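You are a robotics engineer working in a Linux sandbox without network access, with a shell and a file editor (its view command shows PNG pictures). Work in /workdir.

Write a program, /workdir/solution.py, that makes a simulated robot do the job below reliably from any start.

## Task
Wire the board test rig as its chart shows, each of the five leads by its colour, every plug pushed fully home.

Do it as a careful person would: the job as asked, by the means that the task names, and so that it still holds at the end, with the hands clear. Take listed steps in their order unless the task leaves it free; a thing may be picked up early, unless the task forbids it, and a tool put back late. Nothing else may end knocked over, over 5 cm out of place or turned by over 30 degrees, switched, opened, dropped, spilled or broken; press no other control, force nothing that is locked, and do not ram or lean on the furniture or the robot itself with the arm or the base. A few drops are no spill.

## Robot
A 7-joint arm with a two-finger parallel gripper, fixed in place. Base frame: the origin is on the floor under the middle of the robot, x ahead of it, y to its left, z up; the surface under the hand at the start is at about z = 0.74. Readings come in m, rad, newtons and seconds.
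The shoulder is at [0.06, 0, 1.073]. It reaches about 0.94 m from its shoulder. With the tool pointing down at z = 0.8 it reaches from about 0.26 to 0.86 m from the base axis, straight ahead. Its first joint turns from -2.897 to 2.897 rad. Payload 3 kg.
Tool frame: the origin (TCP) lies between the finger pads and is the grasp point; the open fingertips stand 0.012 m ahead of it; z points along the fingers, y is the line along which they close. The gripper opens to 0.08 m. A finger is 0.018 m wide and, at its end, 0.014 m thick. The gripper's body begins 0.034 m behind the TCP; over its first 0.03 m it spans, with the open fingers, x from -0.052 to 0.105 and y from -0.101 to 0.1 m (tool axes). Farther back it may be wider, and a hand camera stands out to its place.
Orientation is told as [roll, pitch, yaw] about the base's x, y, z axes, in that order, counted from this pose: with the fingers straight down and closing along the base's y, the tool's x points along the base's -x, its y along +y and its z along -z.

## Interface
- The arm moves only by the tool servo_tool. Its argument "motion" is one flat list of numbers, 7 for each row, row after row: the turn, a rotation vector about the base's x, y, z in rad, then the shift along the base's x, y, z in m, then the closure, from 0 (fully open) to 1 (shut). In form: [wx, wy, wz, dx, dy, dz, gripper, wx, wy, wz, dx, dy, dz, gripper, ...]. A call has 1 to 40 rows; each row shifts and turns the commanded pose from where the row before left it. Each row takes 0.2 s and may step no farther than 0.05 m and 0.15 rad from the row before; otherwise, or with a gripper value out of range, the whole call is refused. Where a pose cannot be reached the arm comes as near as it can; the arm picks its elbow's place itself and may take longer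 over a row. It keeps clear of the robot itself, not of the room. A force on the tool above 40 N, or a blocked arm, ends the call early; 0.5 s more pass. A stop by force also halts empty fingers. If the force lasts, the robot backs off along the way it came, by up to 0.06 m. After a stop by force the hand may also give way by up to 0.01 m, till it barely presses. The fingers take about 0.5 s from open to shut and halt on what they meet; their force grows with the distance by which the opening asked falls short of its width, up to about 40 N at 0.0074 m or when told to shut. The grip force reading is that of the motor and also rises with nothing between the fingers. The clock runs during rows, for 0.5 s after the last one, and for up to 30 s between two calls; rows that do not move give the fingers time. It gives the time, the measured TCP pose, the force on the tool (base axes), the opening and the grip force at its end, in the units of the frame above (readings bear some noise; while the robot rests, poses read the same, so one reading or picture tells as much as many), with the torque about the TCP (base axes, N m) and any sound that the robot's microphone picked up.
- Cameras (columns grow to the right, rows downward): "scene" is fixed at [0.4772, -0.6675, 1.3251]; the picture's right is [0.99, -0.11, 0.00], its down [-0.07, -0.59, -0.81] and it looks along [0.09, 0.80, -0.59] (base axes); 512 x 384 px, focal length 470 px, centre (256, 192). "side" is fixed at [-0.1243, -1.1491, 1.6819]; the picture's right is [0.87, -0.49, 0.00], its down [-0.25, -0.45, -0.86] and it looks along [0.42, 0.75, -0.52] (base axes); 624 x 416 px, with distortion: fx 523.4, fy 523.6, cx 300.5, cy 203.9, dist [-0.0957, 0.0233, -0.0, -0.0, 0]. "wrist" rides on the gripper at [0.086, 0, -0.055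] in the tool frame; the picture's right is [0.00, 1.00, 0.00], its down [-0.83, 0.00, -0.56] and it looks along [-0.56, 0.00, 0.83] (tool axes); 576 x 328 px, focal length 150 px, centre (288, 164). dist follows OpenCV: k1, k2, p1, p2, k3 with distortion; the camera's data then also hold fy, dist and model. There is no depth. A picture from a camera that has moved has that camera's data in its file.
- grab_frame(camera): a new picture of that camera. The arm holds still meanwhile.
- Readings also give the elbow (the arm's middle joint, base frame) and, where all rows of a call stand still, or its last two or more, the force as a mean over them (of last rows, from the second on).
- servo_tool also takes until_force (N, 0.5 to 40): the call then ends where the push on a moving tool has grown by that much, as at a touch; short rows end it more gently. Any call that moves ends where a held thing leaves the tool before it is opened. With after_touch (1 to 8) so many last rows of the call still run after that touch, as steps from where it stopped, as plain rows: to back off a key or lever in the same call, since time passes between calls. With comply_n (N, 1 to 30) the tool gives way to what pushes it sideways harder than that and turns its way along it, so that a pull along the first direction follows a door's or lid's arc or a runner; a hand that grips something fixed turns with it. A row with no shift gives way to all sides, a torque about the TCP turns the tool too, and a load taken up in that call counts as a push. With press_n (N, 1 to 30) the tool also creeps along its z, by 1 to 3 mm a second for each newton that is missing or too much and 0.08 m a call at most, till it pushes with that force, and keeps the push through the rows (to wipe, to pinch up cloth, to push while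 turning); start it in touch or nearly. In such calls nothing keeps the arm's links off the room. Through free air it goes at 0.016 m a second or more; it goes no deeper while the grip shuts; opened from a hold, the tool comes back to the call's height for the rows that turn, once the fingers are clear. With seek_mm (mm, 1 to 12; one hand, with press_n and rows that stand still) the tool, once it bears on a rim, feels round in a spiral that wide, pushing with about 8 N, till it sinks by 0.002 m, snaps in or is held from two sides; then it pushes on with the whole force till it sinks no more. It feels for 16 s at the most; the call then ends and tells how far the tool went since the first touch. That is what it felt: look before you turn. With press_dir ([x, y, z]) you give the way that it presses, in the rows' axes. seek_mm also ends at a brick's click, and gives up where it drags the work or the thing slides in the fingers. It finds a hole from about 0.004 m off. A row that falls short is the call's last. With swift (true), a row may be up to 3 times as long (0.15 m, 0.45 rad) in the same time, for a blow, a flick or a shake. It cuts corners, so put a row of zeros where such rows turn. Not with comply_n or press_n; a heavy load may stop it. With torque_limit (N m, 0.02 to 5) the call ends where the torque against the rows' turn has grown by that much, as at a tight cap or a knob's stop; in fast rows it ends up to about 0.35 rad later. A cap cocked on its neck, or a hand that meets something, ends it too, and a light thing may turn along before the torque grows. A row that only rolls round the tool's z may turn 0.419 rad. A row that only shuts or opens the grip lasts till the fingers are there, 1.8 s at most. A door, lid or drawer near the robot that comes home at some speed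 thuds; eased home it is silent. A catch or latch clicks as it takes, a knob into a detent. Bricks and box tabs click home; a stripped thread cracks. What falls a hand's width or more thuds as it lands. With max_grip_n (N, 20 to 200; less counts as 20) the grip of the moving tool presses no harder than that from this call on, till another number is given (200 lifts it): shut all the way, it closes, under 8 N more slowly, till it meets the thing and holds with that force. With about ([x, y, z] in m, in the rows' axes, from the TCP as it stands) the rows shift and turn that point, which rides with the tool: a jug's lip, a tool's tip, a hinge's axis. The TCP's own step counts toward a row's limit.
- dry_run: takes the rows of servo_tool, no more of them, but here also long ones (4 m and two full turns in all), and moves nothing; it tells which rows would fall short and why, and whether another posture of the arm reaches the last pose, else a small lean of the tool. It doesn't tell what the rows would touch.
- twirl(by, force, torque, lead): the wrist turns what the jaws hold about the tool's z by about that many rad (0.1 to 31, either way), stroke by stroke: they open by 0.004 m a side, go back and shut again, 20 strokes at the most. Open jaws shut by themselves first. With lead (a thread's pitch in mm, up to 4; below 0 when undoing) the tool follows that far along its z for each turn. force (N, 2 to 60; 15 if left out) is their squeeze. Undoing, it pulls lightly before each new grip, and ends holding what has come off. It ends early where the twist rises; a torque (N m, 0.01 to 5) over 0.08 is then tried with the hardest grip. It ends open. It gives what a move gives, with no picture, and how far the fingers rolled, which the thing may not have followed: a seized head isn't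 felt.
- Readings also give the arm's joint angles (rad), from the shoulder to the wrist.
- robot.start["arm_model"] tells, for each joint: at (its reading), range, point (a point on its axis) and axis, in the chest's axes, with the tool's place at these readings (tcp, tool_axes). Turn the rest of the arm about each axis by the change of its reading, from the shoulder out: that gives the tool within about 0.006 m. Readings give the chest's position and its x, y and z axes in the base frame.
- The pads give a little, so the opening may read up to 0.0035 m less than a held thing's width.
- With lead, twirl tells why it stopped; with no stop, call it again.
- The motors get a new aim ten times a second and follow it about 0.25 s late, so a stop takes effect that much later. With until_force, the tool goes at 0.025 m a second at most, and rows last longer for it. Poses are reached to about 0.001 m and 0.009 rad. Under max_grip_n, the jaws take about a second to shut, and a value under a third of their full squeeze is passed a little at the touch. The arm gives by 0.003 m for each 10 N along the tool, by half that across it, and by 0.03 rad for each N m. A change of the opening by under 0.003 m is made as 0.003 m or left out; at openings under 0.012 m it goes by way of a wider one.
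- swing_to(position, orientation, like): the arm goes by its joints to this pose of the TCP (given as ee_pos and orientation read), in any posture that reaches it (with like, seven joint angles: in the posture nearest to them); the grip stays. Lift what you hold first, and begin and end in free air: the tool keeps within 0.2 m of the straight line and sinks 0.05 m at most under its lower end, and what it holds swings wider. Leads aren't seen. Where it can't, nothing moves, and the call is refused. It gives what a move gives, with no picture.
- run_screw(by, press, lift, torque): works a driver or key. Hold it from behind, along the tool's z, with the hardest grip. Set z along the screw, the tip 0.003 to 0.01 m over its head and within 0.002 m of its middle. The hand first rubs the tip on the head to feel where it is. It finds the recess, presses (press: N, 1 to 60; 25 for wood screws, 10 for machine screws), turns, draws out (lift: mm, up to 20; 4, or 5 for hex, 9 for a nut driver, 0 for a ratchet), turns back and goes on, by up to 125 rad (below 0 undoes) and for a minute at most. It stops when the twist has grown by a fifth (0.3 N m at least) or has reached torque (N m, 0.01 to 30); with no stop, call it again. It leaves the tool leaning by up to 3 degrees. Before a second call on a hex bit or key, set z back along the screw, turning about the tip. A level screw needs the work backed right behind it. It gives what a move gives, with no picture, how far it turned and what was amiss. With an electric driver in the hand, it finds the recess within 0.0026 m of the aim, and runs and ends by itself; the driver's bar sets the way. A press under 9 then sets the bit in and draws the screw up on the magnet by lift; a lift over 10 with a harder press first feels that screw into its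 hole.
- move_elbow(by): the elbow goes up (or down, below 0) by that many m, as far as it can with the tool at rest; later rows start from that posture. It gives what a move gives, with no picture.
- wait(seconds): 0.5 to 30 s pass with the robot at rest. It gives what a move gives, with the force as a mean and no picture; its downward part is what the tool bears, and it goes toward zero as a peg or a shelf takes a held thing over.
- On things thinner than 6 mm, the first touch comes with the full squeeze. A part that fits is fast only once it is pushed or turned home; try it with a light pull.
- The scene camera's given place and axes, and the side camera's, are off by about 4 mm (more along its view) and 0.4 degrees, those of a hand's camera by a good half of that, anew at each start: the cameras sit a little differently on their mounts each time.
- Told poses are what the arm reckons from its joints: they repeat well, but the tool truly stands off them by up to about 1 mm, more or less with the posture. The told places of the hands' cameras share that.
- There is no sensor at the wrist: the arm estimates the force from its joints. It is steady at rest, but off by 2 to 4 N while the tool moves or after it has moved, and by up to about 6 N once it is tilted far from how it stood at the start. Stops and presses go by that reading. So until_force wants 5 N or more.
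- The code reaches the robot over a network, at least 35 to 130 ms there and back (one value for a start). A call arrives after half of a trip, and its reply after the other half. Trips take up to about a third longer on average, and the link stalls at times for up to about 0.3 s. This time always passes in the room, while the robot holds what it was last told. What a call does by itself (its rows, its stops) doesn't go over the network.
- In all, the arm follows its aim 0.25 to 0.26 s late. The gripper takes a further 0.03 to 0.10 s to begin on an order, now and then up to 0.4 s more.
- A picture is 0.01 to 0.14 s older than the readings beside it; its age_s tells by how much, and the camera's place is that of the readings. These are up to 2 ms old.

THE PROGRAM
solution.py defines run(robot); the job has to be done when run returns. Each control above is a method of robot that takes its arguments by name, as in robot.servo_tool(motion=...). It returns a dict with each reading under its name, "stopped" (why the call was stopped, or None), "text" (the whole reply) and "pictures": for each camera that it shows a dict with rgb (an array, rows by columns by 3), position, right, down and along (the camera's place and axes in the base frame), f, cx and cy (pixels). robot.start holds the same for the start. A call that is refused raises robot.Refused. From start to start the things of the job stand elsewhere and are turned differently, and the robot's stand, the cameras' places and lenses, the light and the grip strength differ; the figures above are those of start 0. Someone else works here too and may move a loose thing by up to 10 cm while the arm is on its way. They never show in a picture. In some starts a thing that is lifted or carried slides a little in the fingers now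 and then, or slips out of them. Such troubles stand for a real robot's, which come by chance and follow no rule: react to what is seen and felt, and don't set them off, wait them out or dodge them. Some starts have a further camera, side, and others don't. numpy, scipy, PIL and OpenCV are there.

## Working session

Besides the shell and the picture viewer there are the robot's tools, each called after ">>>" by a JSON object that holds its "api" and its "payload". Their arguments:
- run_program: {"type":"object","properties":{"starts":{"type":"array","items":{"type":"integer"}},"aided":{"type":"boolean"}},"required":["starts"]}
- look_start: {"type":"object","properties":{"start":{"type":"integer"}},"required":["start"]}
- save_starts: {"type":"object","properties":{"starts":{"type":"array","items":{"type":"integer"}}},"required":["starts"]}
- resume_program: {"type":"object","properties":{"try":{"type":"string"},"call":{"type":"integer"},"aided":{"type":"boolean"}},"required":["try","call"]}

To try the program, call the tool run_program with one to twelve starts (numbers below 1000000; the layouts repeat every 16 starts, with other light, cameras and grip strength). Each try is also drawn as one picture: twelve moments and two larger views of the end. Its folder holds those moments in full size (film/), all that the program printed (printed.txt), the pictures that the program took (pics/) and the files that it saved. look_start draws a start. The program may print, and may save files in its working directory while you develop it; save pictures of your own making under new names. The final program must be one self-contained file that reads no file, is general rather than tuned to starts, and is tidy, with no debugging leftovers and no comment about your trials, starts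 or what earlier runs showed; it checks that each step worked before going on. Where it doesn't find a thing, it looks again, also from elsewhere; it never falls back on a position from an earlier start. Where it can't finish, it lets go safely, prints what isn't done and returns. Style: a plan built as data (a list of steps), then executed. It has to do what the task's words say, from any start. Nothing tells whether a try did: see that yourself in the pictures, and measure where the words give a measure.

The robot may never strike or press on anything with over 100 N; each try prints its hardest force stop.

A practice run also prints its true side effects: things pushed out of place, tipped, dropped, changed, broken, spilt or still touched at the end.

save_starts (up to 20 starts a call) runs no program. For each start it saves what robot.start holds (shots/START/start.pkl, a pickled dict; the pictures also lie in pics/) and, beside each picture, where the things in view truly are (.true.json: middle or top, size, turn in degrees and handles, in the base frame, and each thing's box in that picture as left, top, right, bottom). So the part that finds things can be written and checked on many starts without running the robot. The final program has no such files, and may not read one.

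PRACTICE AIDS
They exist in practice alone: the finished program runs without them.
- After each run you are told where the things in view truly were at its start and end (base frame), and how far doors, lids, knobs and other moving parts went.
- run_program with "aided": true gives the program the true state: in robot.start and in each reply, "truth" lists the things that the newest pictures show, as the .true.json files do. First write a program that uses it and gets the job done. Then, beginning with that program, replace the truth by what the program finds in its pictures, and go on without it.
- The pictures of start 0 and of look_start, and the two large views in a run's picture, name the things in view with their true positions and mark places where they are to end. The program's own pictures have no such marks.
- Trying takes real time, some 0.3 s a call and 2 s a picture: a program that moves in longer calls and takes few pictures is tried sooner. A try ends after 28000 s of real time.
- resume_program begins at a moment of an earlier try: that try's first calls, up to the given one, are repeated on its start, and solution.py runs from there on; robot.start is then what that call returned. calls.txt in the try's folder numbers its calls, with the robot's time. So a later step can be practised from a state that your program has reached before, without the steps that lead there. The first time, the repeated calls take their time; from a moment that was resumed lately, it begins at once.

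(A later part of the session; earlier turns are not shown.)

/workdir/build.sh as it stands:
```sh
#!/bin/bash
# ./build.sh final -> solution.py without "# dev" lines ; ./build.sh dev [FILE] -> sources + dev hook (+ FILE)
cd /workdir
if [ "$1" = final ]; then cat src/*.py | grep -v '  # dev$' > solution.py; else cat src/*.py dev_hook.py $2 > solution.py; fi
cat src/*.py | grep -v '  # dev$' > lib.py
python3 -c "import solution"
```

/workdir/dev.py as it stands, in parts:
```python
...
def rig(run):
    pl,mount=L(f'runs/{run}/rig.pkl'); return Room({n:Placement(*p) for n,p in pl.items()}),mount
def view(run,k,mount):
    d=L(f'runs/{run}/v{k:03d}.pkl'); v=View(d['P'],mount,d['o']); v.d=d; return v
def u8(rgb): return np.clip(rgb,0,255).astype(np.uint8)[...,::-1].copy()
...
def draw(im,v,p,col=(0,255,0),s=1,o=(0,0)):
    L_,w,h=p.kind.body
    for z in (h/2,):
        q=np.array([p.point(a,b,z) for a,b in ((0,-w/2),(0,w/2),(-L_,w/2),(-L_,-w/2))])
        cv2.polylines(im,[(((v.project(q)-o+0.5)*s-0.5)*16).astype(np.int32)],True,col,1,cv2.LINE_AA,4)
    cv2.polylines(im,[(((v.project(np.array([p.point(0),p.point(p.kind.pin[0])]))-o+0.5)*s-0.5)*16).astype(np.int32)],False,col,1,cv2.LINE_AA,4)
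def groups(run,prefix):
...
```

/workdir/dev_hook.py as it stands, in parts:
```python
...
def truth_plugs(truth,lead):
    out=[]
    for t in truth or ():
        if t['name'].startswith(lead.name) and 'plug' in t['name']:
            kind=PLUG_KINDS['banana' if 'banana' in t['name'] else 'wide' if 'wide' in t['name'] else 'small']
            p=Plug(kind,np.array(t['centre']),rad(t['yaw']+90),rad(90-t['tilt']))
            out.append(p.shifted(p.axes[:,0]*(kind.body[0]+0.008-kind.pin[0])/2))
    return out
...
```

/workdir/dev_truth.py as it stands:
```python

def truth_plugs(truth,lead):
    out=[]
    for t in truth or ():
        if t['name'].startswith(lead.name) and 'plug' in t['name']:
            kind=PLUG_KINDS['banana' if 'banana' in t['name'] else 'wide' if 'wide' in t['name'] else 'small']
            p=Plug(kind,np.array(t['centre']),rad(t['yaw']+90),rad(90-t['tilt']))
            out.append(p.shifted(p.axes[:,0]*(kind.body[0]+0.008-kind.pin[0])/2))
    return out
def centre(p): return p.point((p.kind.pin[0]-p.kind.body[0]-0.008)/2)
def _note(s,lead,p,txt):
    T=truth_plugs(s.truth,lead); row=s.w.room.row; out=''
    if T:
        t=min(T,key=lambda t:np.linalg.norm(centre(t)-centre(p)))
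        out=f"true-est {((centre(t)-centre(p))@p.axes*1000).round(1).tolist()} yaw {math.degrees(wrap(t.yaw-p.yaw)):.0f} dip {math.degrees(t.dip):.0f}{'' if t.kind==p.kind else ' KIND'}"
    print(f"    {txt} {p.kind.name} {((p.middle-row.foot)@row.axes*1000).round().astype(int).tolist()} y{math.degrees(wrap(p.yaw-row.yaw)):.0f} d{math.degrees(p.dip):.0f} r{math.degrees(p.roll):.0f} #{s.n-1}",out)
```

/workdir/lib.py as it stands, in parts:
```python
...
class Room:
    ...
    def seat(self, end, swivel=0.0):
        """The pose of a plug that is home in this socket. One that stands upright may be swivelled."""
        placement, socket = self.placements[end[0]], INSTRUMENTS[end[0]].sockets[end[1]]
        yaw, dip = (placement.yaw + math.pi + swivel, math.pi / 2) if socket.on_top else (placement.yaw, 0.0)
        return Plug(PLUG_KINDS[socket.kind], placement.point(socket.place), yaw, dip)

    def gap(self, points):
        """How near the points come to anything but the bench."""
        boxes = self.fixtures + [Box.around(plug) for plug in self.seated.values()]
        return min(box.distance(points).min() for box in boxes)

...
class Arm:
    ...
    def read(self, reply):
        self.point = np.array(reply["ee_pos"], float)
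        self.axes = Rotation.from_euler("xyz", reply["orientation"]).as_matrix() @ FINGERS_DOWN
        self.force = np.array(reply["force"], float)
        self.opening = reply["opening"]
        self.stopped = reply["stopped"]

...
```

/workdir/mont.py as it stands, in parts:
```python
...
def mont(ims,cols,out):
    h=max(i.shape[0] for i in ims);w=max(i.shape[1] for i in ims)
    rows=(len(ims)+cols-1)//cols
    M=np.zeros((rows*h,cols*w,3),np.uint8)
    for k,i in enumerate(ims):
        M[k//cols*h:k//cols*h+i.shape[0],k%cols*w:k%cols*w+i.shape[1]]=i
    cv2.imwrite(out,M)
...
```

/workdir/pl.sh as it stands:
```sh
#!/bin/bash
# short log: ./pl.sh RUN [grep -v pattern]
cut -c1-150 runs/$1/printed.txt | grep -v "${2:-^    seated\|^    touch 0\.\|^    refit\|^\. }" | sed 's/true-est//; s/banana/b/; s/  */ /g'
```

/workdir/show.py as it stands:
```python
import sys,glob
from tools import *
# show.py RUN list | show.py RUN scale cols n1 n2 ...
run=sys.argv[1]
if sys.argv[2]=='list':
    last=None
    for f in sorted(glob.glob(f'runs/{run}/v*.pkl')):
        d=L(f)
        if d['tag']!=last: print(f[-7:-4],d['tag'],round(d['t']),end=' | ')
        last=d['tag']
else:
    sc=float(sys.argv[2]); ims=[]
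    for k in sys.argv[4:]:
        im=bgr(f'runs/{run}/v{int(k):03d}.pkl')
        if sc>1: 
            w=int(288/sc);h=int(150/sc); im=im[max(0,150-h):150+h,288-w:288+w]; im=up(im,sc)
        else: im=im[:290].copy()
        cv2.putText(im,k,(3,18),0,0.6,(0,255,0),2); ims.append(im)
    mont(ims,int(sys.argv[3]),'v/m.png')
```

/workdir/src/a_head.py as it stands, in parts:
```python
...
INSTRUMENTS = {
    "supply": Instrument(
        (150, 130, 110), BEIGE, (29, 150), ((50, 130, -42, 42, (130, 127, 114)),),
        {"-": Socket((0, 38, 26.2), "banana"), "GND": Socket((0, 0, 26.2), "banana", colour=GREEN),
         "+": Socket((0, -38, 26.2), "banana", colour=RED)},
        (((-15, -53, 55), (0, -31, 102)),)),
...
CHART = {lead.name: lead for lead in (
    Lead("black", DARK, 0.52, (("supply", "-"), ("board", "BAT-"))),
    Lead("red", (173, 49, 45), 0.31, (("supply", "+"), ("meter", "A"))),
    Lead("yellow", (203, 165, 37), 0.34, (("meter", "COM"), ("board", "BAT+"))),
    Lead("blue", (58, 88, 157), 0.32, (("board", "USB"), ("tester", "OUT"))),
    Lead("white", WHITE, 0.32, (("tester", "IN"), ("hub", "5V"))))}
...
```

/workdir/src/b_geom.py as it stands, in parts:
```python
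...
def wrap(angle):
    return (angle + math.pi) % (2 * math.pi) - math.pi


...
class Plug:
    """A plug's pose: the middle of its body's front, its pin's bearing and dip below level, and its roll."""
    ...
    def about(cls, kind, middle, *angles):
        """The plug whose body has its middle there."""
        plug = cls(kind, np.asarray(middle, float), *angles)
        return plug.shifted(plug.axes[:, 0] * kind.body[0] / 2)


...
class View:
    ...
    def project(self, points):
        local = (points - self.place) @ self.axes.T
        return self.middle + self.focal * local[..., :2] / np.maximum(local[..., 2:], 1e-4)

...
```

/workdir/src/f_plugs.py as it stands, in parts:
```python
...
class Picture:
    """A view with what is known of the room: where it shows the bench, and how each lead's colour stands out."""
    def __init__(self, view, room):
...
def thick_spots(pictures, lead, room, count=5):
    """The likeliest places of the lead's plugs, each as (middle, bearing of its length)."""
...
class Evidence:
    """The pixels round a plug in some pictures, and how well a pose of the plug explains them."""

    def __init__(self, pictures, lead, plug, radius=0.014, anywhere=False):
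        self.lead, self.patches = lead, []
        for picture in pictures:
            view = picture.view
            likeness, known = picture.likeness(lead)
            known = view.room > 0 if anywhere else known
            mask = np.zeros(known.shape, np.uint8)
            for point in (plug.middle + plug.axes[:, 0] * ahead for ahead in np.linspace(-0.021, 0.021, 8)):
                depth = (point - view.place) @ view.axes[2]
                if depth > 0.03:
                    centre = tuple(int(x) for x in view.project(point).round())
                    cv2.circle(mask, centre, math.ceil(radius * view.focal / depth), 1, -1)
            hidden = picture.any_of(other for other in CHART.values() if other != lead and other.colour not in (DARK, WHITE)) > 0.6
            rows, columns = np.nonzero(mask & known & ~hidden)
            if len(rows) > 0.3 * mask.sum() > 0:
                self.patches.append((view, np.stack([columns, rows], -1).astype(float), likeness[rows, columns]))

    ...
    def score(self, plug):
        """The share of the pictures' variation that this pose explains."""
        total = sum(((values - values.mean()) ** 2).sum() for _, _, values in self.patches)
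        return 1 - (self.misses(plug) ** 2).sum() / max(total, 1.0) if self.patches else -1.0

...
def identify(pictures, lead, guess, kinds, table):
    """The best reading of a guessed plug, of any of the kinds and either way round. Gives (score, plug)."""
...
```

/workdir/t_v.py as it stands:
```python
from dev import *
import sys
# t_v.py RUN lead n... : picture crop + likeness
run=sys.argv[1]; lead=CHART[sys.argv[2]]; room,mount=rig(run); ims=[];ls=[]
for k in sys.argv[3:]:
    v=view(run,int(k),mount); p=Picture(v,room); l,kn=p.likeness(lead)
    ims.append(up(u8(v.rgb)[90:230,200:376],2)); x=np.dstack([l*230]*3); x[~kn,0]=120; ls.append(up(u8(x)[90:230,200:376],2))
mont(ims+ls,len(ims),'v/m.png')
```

```bash
cd /workdir && ./pl.sh 017_start9 '^    seated\|^    touch 0\.\|^\. \|^    push' | head -120; python3 show.py 017_start9 list; cat src/c_rig.py | head -130
```

```text
survey 0.0
RIG [0.6666 0.1397 0.7401] -0.1
connect black 0 87.0
 find 0.89 b [-85, -41, 6] y-96 d0 r0 #25 [0.2, -0.4, 0.4] yaw -0 dip 0
 find 0.88 b [-43, -44, 6] y-91 d0 r0 #25 [0.7, -0.7, 0.4] yaw 0 dip 0
 try False 0 0
 try False 0 0
 try False 0 0
 try False 0 0
 shift grasp b 0.0 1 0 [14. 0. 7.65]
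 refit 0.82 0.87 b [-85, -41, 6] y-96 d0 r0 #26 [0.3, -0.4, 0.4] yaw -0 dip 0
 grip 0.0112 32.3
 aside [-150. 210. 6.] 0
 find 0.89 b [-43, -44, 6] y-91 d0 r0 #33 [0.2, -0.4, 0.4] yaw -0 dip 0
 try False 0 0
 try False 0 0
 shift grasp b 0.0 5 0 [5. 0. 7.65]
 refit 0.79 0.85 b [-43, -44, 6] y-90 d0 r0 #34 [0.3, -0.7, 0.4] yaw -1 dip 0
 grip 0.0112 31.9
 aside [-150. 150. 6.] 0
 find 0.88 b [-169, 154, 6] y-140 d0 r0 #41 [1.6, -0.4, 0.4] yaw -0 dip 0
 find 0.67 b [-168, 155, 6] y40 d0 r0 #41 [-9.3, 0.5, 0.4] yaw 180 dip 0
 try True 0 0
 refit 0.50 0.61 b [-168, 154, 6] y40 d0 r0 #42 [-8.5, 0.5, 0.4] yaw -180 dip 0
 touch -0.0
 grip 0.0115 31.5
 in hand 0.0115 - sw -0 b [-29, 188, 26] y-0 d0 r0 #43 [-8.7, 0.4, 0.8] yaw -180 dip -1
Trouble in step ('connect', 'black', 0): the plug did not go in
 aside [-90. 150. 6.] -60
connect black 0 426.1
 find 0.70 b [-170, 208, 6] y-135 d0 r0 #50 [1.8, 0.3, 0.4] yaw -1 dip 0
 try True 320 0
 try True 344 0
 shift grasp b 0.0 23 20 [ 1.2767 0. 11.1112]
 refit 0.76 0.72 b [-170, 207, 6] y-135 d0 r0 #51 [1.7, 0.1, 0.4] yaw -1 dip 0
 grip 0.0112 31.7
 aside [-210. 180. 6.] 30
 find 0.87 b [-211, 175, 6] y-117 d0 r0 #58 [0.7, -0.3, 0.4] yaw 0 dip 0
 try True 0 0
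 refit 0.89 0.87 b [-211, 175, 6] y-117 d0 r0 #59 [0.4, -0.4, 0.4] yaw 0 dip 0
 touch 1.9
 grip 0.0112 32.1
 in hand 0.0112 - sw -0 b [-28, 188, 26] y-0 d-0 r0 #60 [-0.2, 0.8, 0.5] yaw -1 dip 0
set_aside black (-150, 290, 0) 559.7
 find 0.58 b [-92, 148, 9] y121 d21 r39 #67 [-0.5, 2.6, 0.1] yaw 6 dip 13
 find 0.57 b [-92, 148, 9] y121 d21 r38 #78 [-0.6, 2.5, 0.0] yaw 6 dip 13
Trouble in step ('set_aside', 'black', (-150, 290, 0)): the plug was not found
set_aside black (-150, 290, 0) 669.0
 find 0.58 b [-92, 148, 9] y121 d21 r39 #88 [-0.4, 2.5, -0.1] yaw 6 dip 13
 find 0.58 b [-92, 148, 9] y121 d22 r39 #99 [-0.5, 2.8, 0.2] yaw 6 dip 13
 shift grasp cable 0.16500000000000004 126 0 [8. 0. 7.1]
 grip 0.0025 31.9
 aside [-150. 300. 2.] 120
connect blue 0 1 792.2
 find 0.92 small [-18, -367, 4] y108 d0 r0 #108 [1.6, -0.3, 0.3] yaw 1 dip 0
 find 0.94 wide [-58, -381, 4] y109 d0 r0 #108 [1.1, -0.5, -0.2] yaw 0 dip 0
 try True 0 0
 refit 0.87 0.90 small [-18, -367, 4] y109 d0 r0 #109 [1.4, -0.2, 0.3] yaw 0 dip 0
 grip 0.0123 32.1
 in hand 0.0123 USB sw -0 small [-26, -202, 13] y0 d-0 r0 #110 [-0.2, 0.9, 1.2] yaw 1 dip 0
 find 0.94 wide [-101, -182, 4] y90 d0 r0 #117 [0.6, 0.7, -0.2] yaw 0 dip 0
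 try True 0 0
 refit 0.91 0.92 wide [-101, -181, 4] y90 d0 r0 #118 [0.5, 0.7, -0.2] yaw 0 dip 0
 grip 0.0151 32.4
 in hand 0.0151 OUT sw -0 wide [-18, -304, 14] y0 d-0 r0 #119 [-1.1, 1.1, 0.3] yaw 0 dip -2
connect white 0 1 943.5
 find 0.88 wide [-157, -292, 4] y78 d0 r0 #126 [0.5, 0.5, -0.2] yaw -0 dip 0
 find 0.83 small [-115, -299, 4] y78 d0 r0 #126 [0.9, 1.2, 0.3] yaw -0 dip 0
 try True 181 0
 try True 168 0
 try True 169 0
 try True 179 0
 try True 158 0
 try True 142 0
 try True 158 0
 try True 126 0
 shift grasp cable 0.03 62 180 [-8. 0. 7.1]
 grip 0.0028 32.2
 aside [-240. -360. 2.] 0
 find 0.81 small [-115, -298, 4] y78 d0 r0 #133 [0.6, 1.2, 0.3] yaw 0 dip 0
 try True 222 0
 try True 209 0
 try True 210 0
 try True 220 0
 shift grasp cable 0.035 64 180 [-8. 0. 7.1]
 grip 0.0031 32.7
 aside [-180. -390. 2.] 0
 find 0.84 small [-170, -348, 4] y75 d0 r0 #140 [0.6, 0.9, 0.3] yaw -0 dip 0
 try True 0 0
 refit 0.82 0.83 small [-170, -348, 4] y75 d0 r0 #141 [0.7, 1.0, 0.3] yaw -0 dip 0
 grip 0.012 31.7
 in hand 0.0123 IN sw -0 small [-15, -348, 13] y0 d0 r0 #142 [0.3, 0.0, 0.2] yaw 0 dip 0
 find 0.89 wide [-235, -308, 4] y126 d0 r0 #149 [0.2, -0.3, -0.2] yaw -1 dip 0
 try True 46 0
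 try True 44 0
 try True 46 0
 try True 44 0
 shift grasp wide 0.0 19 20 [15.644 0. 21.3421]
 refit 0.91 0.90 wide [-235, -308, 4] y126 d0 r0 #150 [0.3, -0.4, -0.2] yaw -1 dip 0
 grip 0.0146 31.3
 aside [-120. -360. 4.] 0
 find 0.88 wide [-123, -356, 4] y117 d0 r0 #157 [-0.2, -0.1, -0.2] yaw -0 dip 0
 try True 0 0
 refit 0.85 0.87 wide [-123, -356, 4] y117 d0 r0 #158 [-0.3, 0.1, -0.2] yaw -0 dip 0
 grip 0.0151 32.1
 in hand 0.0151 5V sw -0 wide [-19, -425, 14] y0 d0 r0 #159 [0.0, 0.4, 1.0] yaw -0 dip 0
connect red 0 1271.6
 find 0.55 b [-187, 193, 6] y-133 d0 r0 #166 [1.1, -0.2, 0.4] yaw -1 dip 0
 find 0.62 b [-196, 210, 10] y-163 d10 r-1 #166 [1.0, 0.1, -1.4] yaw 1 dip 9
 find 0.53 b [-187, 193, 6] y-132 d0 r0 #169 [1.0, -0.3, 0.4] yaw -2 dip 0
 find 0.61 b [-196, 210, 10] y-163 d10 r-7 #169 [1.0, 0.1, -1.2] yaw 1 dip 9
 find 0.55 b [-187, 193, 6] y-133 d0 r0 #180 [1.1, -0.3, 0.4] yaw -1 dip 0
Trouble in step ('connect', 'red', 0): the plug was not found
connect red 0 1372.5
 find 0.54 b [-187, 193, 6] y-133 d0 r0 #187 [1.2, -0.4, 0.4] yaw -1 dip 0
 find 0.60 b [-196, 210, 10] y-163 d10 r-7 #187 [1.2, 0.2, -1.9] yaw 1 dip 9
 find 0.55 b [-187, 193, 6] y-133 d0 r0 #190 [0.9, -0.4, 0.4] yaw -1 dip 0
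 find 0.60 b [-196, 210, 10] y-163 d9 r-1 #190 [1.1, -0.1, -1.3] yaw 1 dip 9
 find 0.53 b [-187, 193, 6] y-133 d0 r0 #201 [1.0, -0.4, 0.4] yaw -1 dip 0
Trouble in step ('connect', 'red', 0): the plug was not found
000  5 | 019 find black 92 | 026 hover black 122 | 027 find black 157 | 034 hover black 187 | 035 find black 221 | 042 hover black 257 | 043 hand black 278 | 044 find black 431 | 051 hover black 462 | 052 find black 488 | 059 hover black 519 | 060 hand black 538 | 061 find black 568 | 102 find blue 802 | 109 hover blue 833 | 110 hand blue 851 | 111 find blue 874 | 118 hover blue 904 | 119 hand blue 926 | 120 find white 947 | 141 hover white 1097 | 142 hand white 1119 | 143 find white 1141 | 150 hover white 1174 | 151 find white 1202 | 158 hover white 1234 | 159 hand white 1253 | 160 find red 1275 | 247 find yellow 1712 | 254 hover yellow 1746 | 255 hand yellow 1768 | 256 find yellow 1794 | 263 hover yellow 1824 | 264 hand yellow 1847 | 265 find black 1872 | 296 hover black 2064 | 297 hand black 2088 | 298 find black 2221 | 322 check hub 2339 | 324 check tester 2348 | 326 check board 2358 | 330 check meter 2376 | 332 check supply 2386 | 
# ---------------------------------------------------------------- the rig

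@dataclass
class Placement:
    """Where an instrument stands: the middle of its front's foot, and the bearing from its front to its back."""
    foot: np.ndarray
    yaw: float

    @property
    def axes(self):
        return turn(UP * self.yaw)

    def point(self, millimetres):
        return self.foot + np.asarray(millimetres, float) * MM @ self.axes.T


def top_template(model, eye, cell):
    """A drawing of an instrument as seen from eye (mm, its own axes), in the plane of its top, with its first cell."""
    depth, width, height = model.size
    top = np.array([(back, left) for back in (0, depth) for left in (-width / 2, width / 2)])
    outline = np.concatenate([top, top + (eye[:2] - top) * height / eye[2]])
    rows, columns = (span(low - 9, high + 9, cell) for low, high in zip(outline.min(axis=0), outline.max(axis=0)))
    first = np.array([rows[0], columns[0]])
    back, left = np.meshgrid(rows, columns, indexing="ij")
    image = np.full(back.shape + (3,), GREY, np.float32)
    hull = cv2.convexHull(((outline - first)[:, ::-1] / cell).round().astype(np.int32))
    cv2.fillConvexPoly(image, hull, [0.7 * level for level in model.colour])
    for near, far, right_end, left_end, colour in ((0, depth, -width / 2, width / 2, model.colour),) + model.marks:
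        image[(back >= near) & (back <= far) & (left >= right_end) & (left <= left_end)] = colour
    for socket in model.sockets.values():
        if socket.on_top:
            image[np.hypot(back - socket.place[0], left - socket.place[1]) < 8.5] = socket.colour
    return cv2.GaussianBlur(image, (0, 0), 0.8), first


def match_top(view, model, guess, reach, turns, cell):
    """Search for an instrument within reach (mm) of a guessed placement. Gives (score, placement)."""
    template, first = top_template(model, (view.place - guess.foot) @ guess.axes / MM, cell)
    cells = round(reach / cell)
    rows, columns = (first[k] + cell * np.arange(-cells, template.shape[k] + cells) for k in range(2))
    image = tones(np.where(view.room[..., None] > 0, view.rgb, np.float32(GREY[0])))
    best = (-1.0, guess)
    for by in np.radians(turns):
        frame = Placement(guess.foot, guess.yaw + by)
        points = plane(frame.point((0, 0, model.size[2])), *frame.axes.T[:2], rows * MM, columns * MM)
        score, place = best_match(view.sample(image, points), tones(template))
        if score > best[0]:
            best = (score, Placement(frame.point((*(place - cells) * cell, 0)), frame.yaw))
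    return best


def socket_template(model, socket, cell, blur):
    """A drawing of a socket with a little of the face around it."""
    if socket.kind == "banana":
        rows = columns = span(-10.5, 10.5, cell)
        radius = np.hypot(*np.meshgrid(rows, columns, indexing="ij"))
        layers = (radius < 8.3, socket.colour), (radius < 3.8, METAL), (radius < 2.1, (15, 15, 15))
    else:
        width, height = PORT_OPENINGS[socket.kind]
        rows, columns = span(-4.5, 4.5, cell), span(-width / 2 - 4.5, width / 2 + 4.5, cell)
        up, across = np.abs(np.meshgrid(rows, columns, indexing="ij"))
        outside = np.maximum(up - height / 2, across - width / 2)
        layers = (outside < 1.2, METAL), (outside < 0, (15, 15, 15))
    face = model.marks[0][4] if model.colour == ORANGE else model.colour
    image = np.full((len(rows), len(columns), 3), face, np.float32)
    for where, colour in layers:
        image[where] = colour
    return cv2.GaussianBlur(image, (0, 0), blur / cell), rows, columns


def spot_socket(view, model, socket, placement, reach):
    """The pixel at which the view shows a socket that is expected within reach (mm), or None."""
    cell = 0.25
    middle, (back, left, up) = placement.point(socket.place), placement.axes.T
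    normal, row_axis = (up, back) if socket.on_top else (-back, up)
    sight = view.place - middle
    distance = np.linalg.norm(sight)
    if distance > 0.2 or sight @ normal < 0.5 * distance or unit(sight) @ view.axes[2] > -0.75:
        return None
    template, rows, columns = socket_template(model, socket, cell, 0.8 * distance / view.focal / MM)
    around = [span(axis[0] - reach, axis[-1] + reach, cell) * MM for axis in (rows, columns)]
    score, place = best_match(view.sample(view.rgb, plane(middle, row_axis, left, *around)), template)
    shift = place * cell - reach
    found = middle + (shift[0] * row_axis + shift[1] * left) * MM
    seen = view.sample(view.room, plane(found, row_axis, left, rows * MM, columns * MM))
    if score < 0.55 or np.abs(shift).max() > reach - cell or seen.min() < 0.5:
        return None
    return view.project(found)


def adjust(views, placements, mount, reach):
    """Fit the placements and the camera's mount to the sockets seen in all views.

    Gives the placements, the mount and, for each instrument, how many sightings agree with the fit.
    """
    names = list(placements)
    sightings = [(view, name, socket, pixel) for view in views for name in names
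                 for socket in INSTRUMENTS[name].sockets.values()
                 if (pixel := spot_socket(view, INSTRUMENTS[name], socket, placements[name], reach)) is not None]
    first = np.array([[*placements[name].foot, placements[name].yaw] for name in names])

    def unpack(x):
        for view in views:
            view.correct(x[:6])
        return {name: Placement(row[:3], row[3]) for name, row in zip(names, x[6:].reshape(-1, 4))}

    def misses(x):
        placed = unpack(x)
        return np.array([view.project(placed[name].point(socket.place)) - pixel
                         for view, name, socket, pixel in sightings]).reshape(-1, 2)

    def residuals(x):
        rows = x[6:].reshape(-1, 4)
        return np.concatenate([misses(x).ravel() / 0.3, x[:3] / (2.5 * MM), x[3:6] / 0.005,
                               ((rows - first) / (0.01, 0.01, 0.01, 0.03)).ravel(), [(rows[:, 2].mean() - TABLE_Z) / (0.5 * MM)],
                               ((rows[:, 2:] - rows[:, 2:].mean(axis=0)) / (0.4 * MM, 0.003)).ravel()])

    fit = least_squares(residuals, np.concatenate([mount, first.ravel()]), loss="soft_l1", x_scale=MM)
    agreeing = np.linalg.norm(misses(fit.x), axis=1) < 1.2
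    counts = {name: sum(good and seen[1] == name for good, seen in zip(agreeing, sightings)) for name in names}
    return unpack(fit.x), fit.x[:6], counts
```

```bash
cd /workdir && python3 t_v.py 017_start9 red 164 165 166 && cp v/m.png v/m1.png && python3 t_v.py 017_start9 black 65 66 67 && cp v/m.png v/m2.png
```

```text
(no output)
```

View /workdir/v/m1.png

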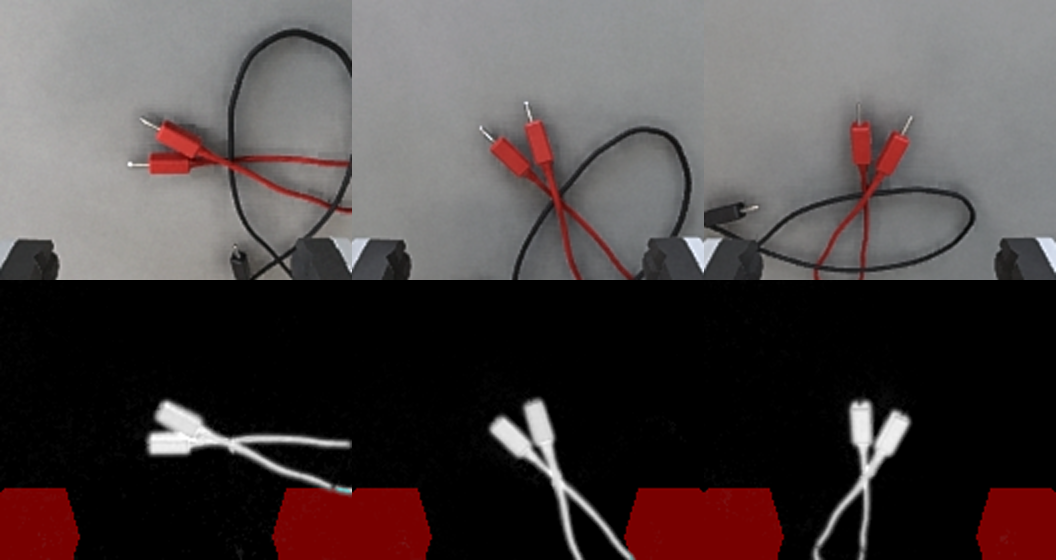

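View /workdir/v/m2.png

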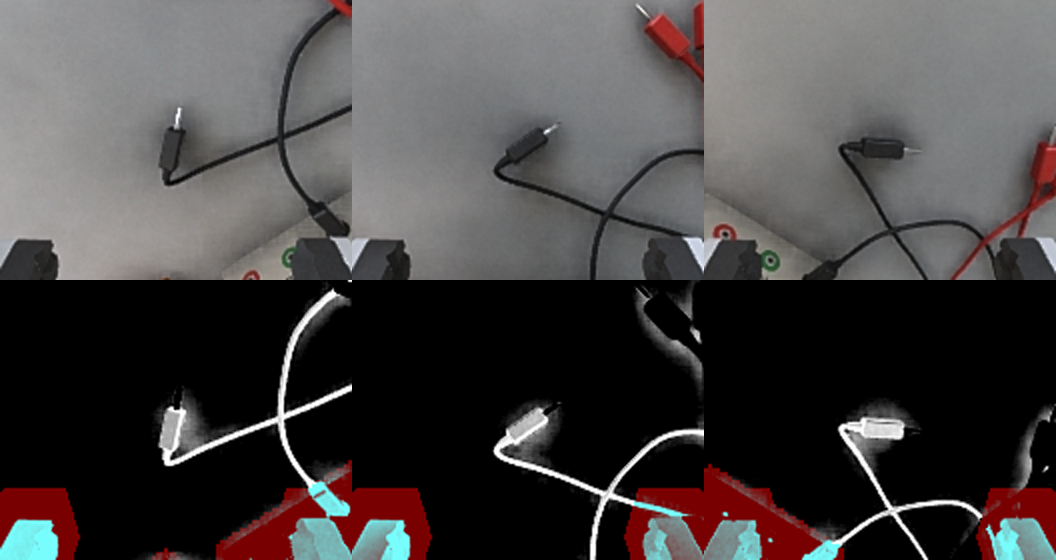

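```bash
cd /workdir && nproc && free -g | head -2 && python3 - <<'E'
import re
s=open('src/f_plugs.py').read()
s=s.replace('''    def __init__(self, pictures, lead, plug, radius=0.014, anywhere=False):''','''    def __init__(self, pictures, lead, plug, radius=0.014, reach=0.021, anywhere=False):''')
s=s.replace("np.linspace(-0.021, 0.021, 8)","np.linspace(-reach, reach, 8)")
open('src/f_plugs.py','w').write(s)
E
./build.sh dev
cat > t_sc.py <<'E'
from dev import *
import sys, pickle
from multiprocessing import Pool
def job(a):
    run,ks,name=a
    room,mount=rig(run); vs=[view(run,k,mount) for k in ks]
    truth=vs[-1].d['truth']
    if not truth: return []
    pics=[Picture(v,room) for v in vs]; out=[]
    for lead in [CHART[name]]:
        T=truth_plugs(truth,lead); kinds={room.seat(e).kind for e in lead.ends}
        for middle,yaw in thick_spots(pics,lead,room):
            s,p=identify(pics,lead,Plug.about(list(kinds)[0],middle,yaw),kinds,room.table)
            if not T: continue
            t=min(T,key=lambda t:np.linalg.norm(t.middle-p.middle))
            if room.gap(p.middle)<0.016 and any(np.linalg.norm(p.middle-room.seat((n,k)).middle)<0.02 for n,m in INSTRUMENTS.items() for k in m.sockets): continue
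            ev=Evidence(pics,lead,p,p.kind.body[1]/2+0.0045,0.013)
            rev=Plug.about(p.kind,p.middle,p.yaw+math.pi,-p.dip,-p.roll)
            dist=np.linalg.norm(vs[1].place-p.middle)
            out.append(dict(run=run,k=ks[-1],lead=lead.name,s=s,tight=ev.score(p),rev=ev.score(rev),n=len(ev.patches),p=p,t=t,dist=dist))
    return out
if __name__=='__main__':
    jobs=[]
    for run in sys.argv[1:]:
        for name,ks in groups(run,'find'):
            jobs.append((run,ks[-3:],name))
    with Pool(4) as P: res=sum(P.map(job,jobs),[])
    pickle.dump(res,open('sc.pkl','wb'))
E
export OMP_NUM_THREADS=1 OPENBLAS_NUM_THREADS=1; time python3 t_sc.py 015_start0 015_start9 017_start2 017_start4 017_start5 017_start9
```

```text
2
               total        used        free      shared  buff/cache   available
Mem:               3           0           3           0           0           3
real	2m3.919s
user	3m54.204s
sys	0m1.490s
```

```bash
cd /workdir && cat > t_sc2.py <<'E'
from dev import *
import pickle
res=pickle.load(open('sc.pkl','rb'))
rows=[]
for r in res:
    p,t=r['p'],r['t']; d=np.linalg.norm(p.middle-t.middle)*1000; a=abs(math.degrees(wrap(p.yaw-t.yaw)))
    c='good' if d<3 and a<12 else 'rev' if d<10 and a>150 else 'near' if d<8 else 'false'
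    rows.append((c,r,d,a))
for c in ('good','rev','near','false'):
    R=[x for x in rows if x[0]==c]; print(c,len(R))
    R.sort(key=lambda x:x[1]['tight'],reverse=c!='good')
    for _,r,d,a in R[:18]: print(f"   {r['run']} {r['k']} {r['lead']} {r['p'].kind.name} s{r['s']:.2f} t{r['tight']:.2f} rev{r['rev']:.2f} n{r['n']} dist{r['dist']:.2f} d{d:.1f} a{a:.0f} dip{math.degrees(r['p'].dip):.0f} z{(r['p'].middle[2]-.74)*1000:.0f}")
E
python3 t_sc2.py
```

```text
good 136
   017_start9 50 black banana s0.64 t0.56 rev0.34 n3 dist0.23 d1.7 a3 dip-1 z9
   017_start9 50 black banana s0.62 t0.69 rev0.44 n3 dist0.20 d1.9 a1 dip0 z6
   015_start9 52 black banana s0.71 t0.69 rev0.41 n3 dist0.20 d1.7 a2 dip8 z7
   017_start2 33 black banana s0.80 t0.70 rev0.67 n2 dist0.34 d2.3 a1 dip0 z6
   017_start2 25 black banana s0.79 t0.71 rev0.49 n3 dist0.21 d1.0 a1 dip0 z6
   017_start2 41 black banana s0.83 t0.71 rev0.64 n2 dist0.36 d1.9 a0 dip0 z6
   017_start2 41 black banana s0.83 t0.72 rev0.65 n2 dist0.36 d1.9 a0 dip0 z6
   017_start2 33 black banana s0.77 t0.73 rev0.60 n3 dist0.20 d1.3 a0 dip0 z6
   017_start2 33 black banana s0.82 t0.73 rev0.70 n2 dist0.34 d1.4 a1 dip0 z6
   017_start2 50 black banana s0.76 t0.73 rev0.52 n3 dist0.20 d0.9 a2 dip0 z6
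   015_start0 33 black banana s0.80 t0.73 rev0.44 n3 dist0.26 d2.2 a2 dip0 z6
   015_start0 33 black banana s0.84 t0.73 rev0.43 n3 dist0.26 d2.1 a2 dip0 z6
   015_start9 41 black banana s0.72 t0.73 rev0.47 n3 dist0.20 d1.6 a1 dip0 z6
   017_start9 41 black banana s0.73 t0.74 rev0.47 n3 dist0.24 d1.7 a2 dip0 z6
   017_start2 41 black banana s0.78 t0.74 rev0.60 n3 dist0.20 d0.8 a0 dip0 z6
   017_start2 160 black banana s0.77 t0.74 rev0.58 n3 dist0.20 d1.2 a0 dip0 z6
   017_start2 160 black banana s0.71 t0.74 rev0.58 n3 dist0.20 d1.1 a0 dip0 z6
   017_start9 246 red banana s0.52 t0.75 rev0.52 n3 dist0.20 d1.3 a1 dip0 z6
rev 1
   017_start2 151 yellow banana s0.96 t0.96 rev0.71 n3 dist0.20 d6.9 a180 dip14 z10
near 33
   017_start4 112 yellow banana s0.95 t0.96 rev0.71 n3 dist0.22 d1.5 a15 dip29 z15
   015_start9 306 yellow banana s0.96 t0.95 rev0.73 n3 dist0.20 d1.7 a24 dip13 z10
   017_start9 262 yellow banana s0.96 t0.95 rev0.74 n3 dist0.20 d1.9 a29 dip13 z10
   017_start2 143 yellow banana s0.96 t0.95 rev0.72 n3 dist0.20 d1.0 a13 dip10 z10
   017_start5 104 yellow banana s0.95 t0.95 rev0.73 n3 dist0.20 d2.3 a17 dip13 z11
   015_start0 143 yellow banana s0.96 t0.94 rev0.71 n3 dist0.20 d2.2 a34 dip14 z10
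   017_start2 143 yellow banana s0.93 t0.90 rev0.76 n3 dist0.22 d2.4 a21 dip88 z44
   015_start0 162 black banana s0.92 t0.89 rev0.66 n3 dist0.20 d1.3 a19 dip0 z6
   017_start4 112 yellow banana s0.82 t0.88 rev0.75 n3 dist0.22 d3.7 a37 dip83 z46
   015_start9 222 red banana s0.88 t0.87 rev0.71 n2 dist0.27 d3.2 a2 dip-10 z28
   015_start9 182 red banana s0.90 t0.85 rev0.67 n2 dist0.26 d4.2 a3 dip-11 z29
   015_start9 158 red banana s0.89 t0.85 rev0.66 n2 dist0.26 d3.3 a3 dip-10 z28
   015_start9 182 red banana s0.89 t0.85 rev0.67 n2 dist0.26 d4.4 a3 dip-11 z29
   015_start9 270 red banana s0.88 t0.85 rev0.67 n2 dist0.26 d3.1 a3 dip-10 z28
   015_start9 158 red banana s0.88 t0.85 rev0.65 n2 dist0.26 d3.4 a3 dip-11 z28
   015_start9 254 red banana s0.88 t0.85 rev0.67 n2 dist0.27 d4.1 a2 dip-12 z29
   015_start9 254 red banana s0.87 t0.85 rev0.66 n2 dist0.27 d4.3 a2 dip-12 z29
   017_start5 104 yellow banana s0.91 t0.85 rev0.74 n2 dist0.22 d7.7 a6 dip87 z49
false 252
   015_start9 306 yellow banana s0.93 t0.91 rev0.83 n1 dist0.21 d13.2 a30 dip21 z51
   015_start0 111 red banana s0.76 t0.90 rev0.65 n1 dist0.23 d21.8 a26 dip-31 z37
   015_start9 306 yellow banana s0.86 t0.86 rev0.90 n1 dist0.21 d13.7 a148 dip-11 z52
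   015_start9 190 red banana s0.87 t0.82 rev0.65 n2 dist0.26 d10.8 a3 dip-18 z32
   017_start4 76 white wide s0.55 t0.62 rev0.39 n2 dist0.23 d23.3 a8 dip-40 z30
   015_start9 98 white small s0.62 t0.62 rev0.57 n2 dist0.24 d138.0 a161 dip-12 z5
   017_start5 59 white small s0.55 t0.60 rev0.55 n2 dist0.24 d141.5 a166 dip-10 z5
   017_start9 25 black banana s0.40 t0.59 rev0.52 n2 dist0.30 d225.2 a22 dip26 z9
   017_start9 140 white small s0.54 t0.58 rev0.56 n3 dist0.23 d136.7 a179 dip-13 z4
   015_start9 25 black banana s0.39 t0.57 rev0.52 n2 dist0.30 d225.9 a22 dip27 z9
   017_start5 34 black banana s0.58 t0.57 rev0.49 n2 dist0.31 d14.2 a145 dip-1 z27
   017_start2 85 white wide s0.41 t0.55 rev0.49 n2 dist0.27 d118.1 a105 dip-13 z-0
   017_start4 67 white small s0.41 t0.54 rev0.47 n3 dist0.25 d132.1 a168 dip-14 z5
   017_start5 42 blue small s0.49 t0.54 rev0.49 n3 dist0.26 d117.1 a177 dip-7 z2
   017_start5 68 white small s0.51 t0.52 rev0.39 n3 dist0.26 d91.6 a88 dip-15 z6
   017_start5 34 black banana s0.48 t0.50 rev0.46 n2 dist0.31 d20.6 a41 dip-25 z28
   017_start2 67 blue wide s0.43 t0.50 rev0.46 n2 dist0.24 d129.6 a167 dip-14 z6
   015_start0 51 blue wide s0.52 t0.50 rev0.45 n2 dist0.24 d141.1 a165 dip-14 z5
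```

```bash
cd /workdir && cat > t_sc3.py <<'E'
from dev import *
import pickle
res=pickle.load(open('sc.pkl','rb'))
rows=[]
for r in res:
    p,t=r['p'],r['t']; d=np.linalg.norm(p.middle-t.middle)*1000
    if d>14 : rows.append((r,d))
rows.sort(key=lambda x:-max(x[0]['tight'],x[0]['s']))
ims=[]
for r,d in rows[:18]:
    room,mount=rig(r['run']); p=r['p']
    for k in (r['k']-1,r['k'],r['k']-2):
        v=view(r['run'],k,mount); c=v.project(p.middle)
        if 30<c[0]<546 and 25<c[1]<240: break
    o=np.clip(c.round().astype(int)-(30,25),0,(516,278)); im=up(u8(v.rgb)[o[1]:o[1]+50,o[0]:o[0]+60],3).copy(); draw(im,v,p,s=3,o=o)
    cv2.putText(im,f"{r['lead'][:3]} {r['s']:.2f} {r['tight']:.2f} n{r['n']}",(2,12),0,0.45,(0,255,255),1); ims.append(im)
mont(ims,6,'v/m.png')
E
python3 t_sc3.py
```

```text
(no output)
```

View /workdir/v/m.png

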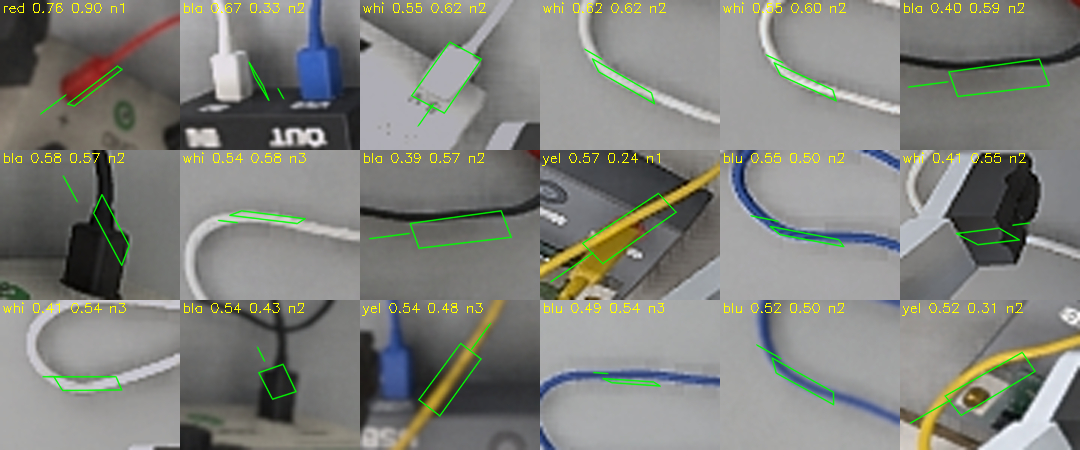

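```bash
cd /workdir && ./pl.sh 017_start2 '^    seated\|^    touch 0\.\|^\. \|^    push\|try \|refit' | head -120; tail -30 runs/017_start2/calls.txt | cut -c1-200
```

```text
survey 0.0
RIG [0.5135 0.57 0.7402] 45.0
connect black 0 92.6
 find 0.80 b [-89, -125, 5] y-91 d0 r0 #25 [0.1, -1.0, 0.4] yaw -1 dip 0
 find 0.83 b [-131, -123, 6] y-90 d2 r-12 #25 [0.4, -1.2, -0.2] yaw -1 dip 0
 shift grasp b 0.0 30 20 [ 0.1481 0. 14.2122]
 grip 0.0109 35.9
 aside [-150. 180. 6.] 0
 find 0.78 b [-172, 183, 5] y179 d0 r0 #33 [1.2, 0.1, 0.4] yaw 0 dip 0
 shift grasp b 0.0 1 0 [14. 0. 7.65]
 grip 0.0112 35.9
 aside [-240. 180. 6.] 0
 find 0.79 b [-238, 180, 5] y-171 d0 r0 #41 [0.7, 0.2, 0.4] yaw 0 dip 0
 grip 0.0112 36.2
 in hand 0.0112 - sw 0 b [-30, 189, 26] y0 d-0 r0 #43 [-0.2, -0.1, 0.7] yaw -0 dip -1
set_aside black (-150, 290, 0) 316.2
 find 0.78 b [-124, -84, 5] y-102 d0 r0 #50 [0.5, -0.4, 0.4] yaw 2 dip 2
 shift grasp b 0.0 3 0 [14. 0. 7.65]
 touch 3.9
 grip 0.0112 36.0
 aside [-210. 240. 6.] 0
connect blue 0 1 391.8
 find 0.91 small [-43, -200, 4] y125 d0 r0 #58 [1.1, 0.4, 0.3] yaw 0 dip 0
 find 0.91 wide [-77, -225, 4] y125 d0 r0 #58 [0.2, -0.1, -0.2] yaw 0 dip 0
 grip 0.0122 35.7
 in hand 0.0122 USB sw -0 small [-26, -202, 13] y-0 d-0 r0 #60 [0.3, -0.2, 0.4] yaw 0 dip 0
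 find 0.93 wide [-85, -174, 4] y80 d0 r0 #67 [0.4, 0.5, -0.2] yaw 0 dip 0
 grip 0.015 35.6
 in hand 0.015 OUT sw -0 wide [-20, -303, 13] y-0 d0 r0 #69 [0.1, -0.6, 0.3] yaw 0 dip 0
connect white 0 1 548.6
 find 0.83 small [-136, -331, 4] y127 d0 r0 #76 [0.8, 0.2, 0.3] yaw -1 dip 0
 find 0.85 wide [-166, -347, 4] y119 d0 r0 #76 [0.3, 0.4, -0.2] yaw 0 dip 0
 grip 0.0122 36.0
 in hand 0.0122 IN sw -0 small [-15, -347, 14] y0 d0 r0 #78 [0.8, -0.3, 0.0] yaw 1 dip -2
 find 0.85 wide [-179, -320, 4] y110 d0 r0 #85 [0.4, -0.1, -0.2] yaw -0 dip 0
 grip 0.015 35.6
 in hand 0.015 5V sw -0 wide [-17, -425, 14] y0 d-0 r0 #87 [0.1, 0.3, 1.5] yaw 1 dip 0
connect red 0 712.0
 find 0.94 b [-248, 1, 5] y-105 d0 r0 #94 [0.9, 0.2, 0.4] yaw -0 dip 0
 find 0.94 b [-208, -10, 5] y-105 d0 r0 #94 [0.6, -0.3, 0.4] yaw -0 dip 0
 grip 0.0112 35.6
 in hand 0.0112 + sw 0 b [-29, 113, 26] y-0 d0 r0 #96 [-0.4, 0.2, 0.6] yaw 0 dip 0
connect red 1 794.9
 find 0.94 b [-242, 0, 5] y-125 d0 r0 #103 [0.9, -0.6, 0.4] yaw -0 dip 0
 grip 0.0112 36.0
 in hand 0.0112 A sw 0 b [16, 30, 79] y-180 d90 r0 #105 [0.2, 0.3, 1.3] yaw -0 dip 90
connect yellow 1 888.9
 find 0.92 b [-94, 23, 5] y80 d0 r0 #112 [2.2, -0.0, 0.4] yaw -0 dip 0
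 find 0.88 b [-52, 16, 5] y79 d0 r0 #112 [1.1, 0.1, 0.4] yaw 1 dip 0
 shift grasp b 0.0 2 160 [-9.734 0. 14.1894]
 touch 3.1
 grip 0.0112 36.0
 aside [-180. -90. 6.] 30
Trouble in step ('connect', 'yellow', 1): stopped in row 6: the force on the tool changed by as much as was asked; the commanded pose now lies on the 
 aside [-150. -30. 6.] 60
connect yellow 1 957.7
 find 0.93 b [-101, 18, 5] y84 d0 r0 #120 [0.6, -0.1, 0.4] yaw 0 dip 0
 find 0.87 b [-64, 8, 5] y85 d0 r0 #120 [2.4, 0.8, 0.4] yaw 1 dip 0
 shift grasp b 0.0 13 160 [-17.2515 0. 16.9256]
 grip 0.0109 36.0
 aside [-180. -150. 6.] 30
 find 0.94 b [-181, -146, 8] y120 d4 r0 #128 [0.7, 0.3, -0.5] yaw 0 dip 3
 find 0.95 b [-126, -128, 5] y76 d0 r0 #128 [0.5, 0.5, 0.4] yaw 0 dip 0
 grip 0.0112 36.3
 in hand 0.0112 BAT+ sw -0 b [25, -115, 71] y180 d90 r0 #130 [1.5, 0.3, 1.0] yaw 1 dip 88
connect yellow 0 1117.2
 find 0.91 b [-13, -178, 15] y-174 d33 r7 #136 [0.9, -0.2, 1.0] yaw 34 dip 32
 shift grasp cable 0.04 67 0 [8. 0. 7.1]
 grip 0.0024 35.8
 aside [-90. -30. 2.] -30
 find 0.96 b [-82, -50, 10] y137 d10 r29 #143 [0.3, -0.2, 0.2] yaw 13 dip 9
 shift grasp b 0.0 0 180 [-14. 0. 7.65]
 grip 0.0112 35.9
 aside [-210. -0. 6.] 0
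 find 0.96 b [-181, -32, 9] y131 d14 r7 #151 [1.2, -0.1, -0.5] yaw 180 dip 13
 grip 0.0112 35.8
 in hand 0.0112 COM sw 45 b [18, -1, 79] y-135 d90 r0 #153 [1.3, 0.0, 0.4] yaw 178 dip 86
connect black 0 1 1330.2
 find 0.79 b [-217, 204, 5] y-163 d0 r0 #160 [1.1, 0.2, 0.4] yaw 0 dip 0
 grip 0.0112 36.3
 in hand 0.0112 BAT- sw -0 b [26, -150, 72] y180 d90 r0 #162 [1.1, -0.2, 1.1] yaw 1 dip 88
inspect 1439.1
 look white n0 -1.00 out 12.0
 look white n0 -1.00 out 12.0
 look white n2 0.63 out 0.0
 look blue n2 0.75 out 0.5
 look blue n2 0.72 out 0.5
 look black n2 0.60 out -0.5
 look yellow n2 0.54 out 2.5
 look yellow n2 0.68 out 0.0
 look red n2 0.65 out 0.5
 look red n2 0.76 out 0.5
 look black n2 0.37 out 2.0
 look black n3 0.36 out 2.5
Trouble in step ('inspect',): there is no way to the plug
inspect 1515.4
 look white n0 -1.00 out 12.0
 look white n0 -1.00 out 12.0
 look white n2 0.61 out 0.5
 look blue n2 0.74 out 0.5
 look blue n2 0.72 out 0.5
 look black n2 0.59 out -0.5
 look yellow n2 0.54 out 2.0
 look yellow n2 0.68 out 0.5
 look red n2 0.66 out 0.5
 look red n2 0.77 out 0.5
 look black n2 0.37 out 1.5
 look black n3 0.37 out 1.5
Trouble in step ('inspect',): there is no way to the plug
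stand_clear 1593.4
Not done: black lead in supply -; red lead in supply +
END 1594.3 
1254 1561.5 s grab_frame
1255 1561.7 s dry_run
1256 1565.5 s servo_tool
1257 1566.3 s servo_tool
1258 1566.4 s grab_frame
1259 1566.8 s dry_run
1260 1570.4 s servo_tool
1261 1571.2 s servo_tool
1262 1571.3 s grab_frame
1263 1571.5 s dry_run
1264 1574.9 s servo_tool
1265 1575.7 s servo_tool
1266 1575.9 s grab_frame
1267 1576.2 s dry_run
1268 1580.0 s servo_tool
1269 1580.8 s servo_tool
1270 1580.9 s grab_frame
1271 1581.1 s dry_run
1272 1584.5 s servo_tool
1273 1585.3 s servo_tool
1274 1585.5 s grab_frame
1275 1585.8 s dry_run
1276 1588.2 s servo_tool
1277 1589.0 s servo_tool
1278 1589.2 s grab_frame
1279 1589.4 s dry_run
1280 1590.7 s servo_tool
1281 1592.1 s servo_tool
1282 1593.4 s servo_tool
1283 1594.3 s servo_tool
```

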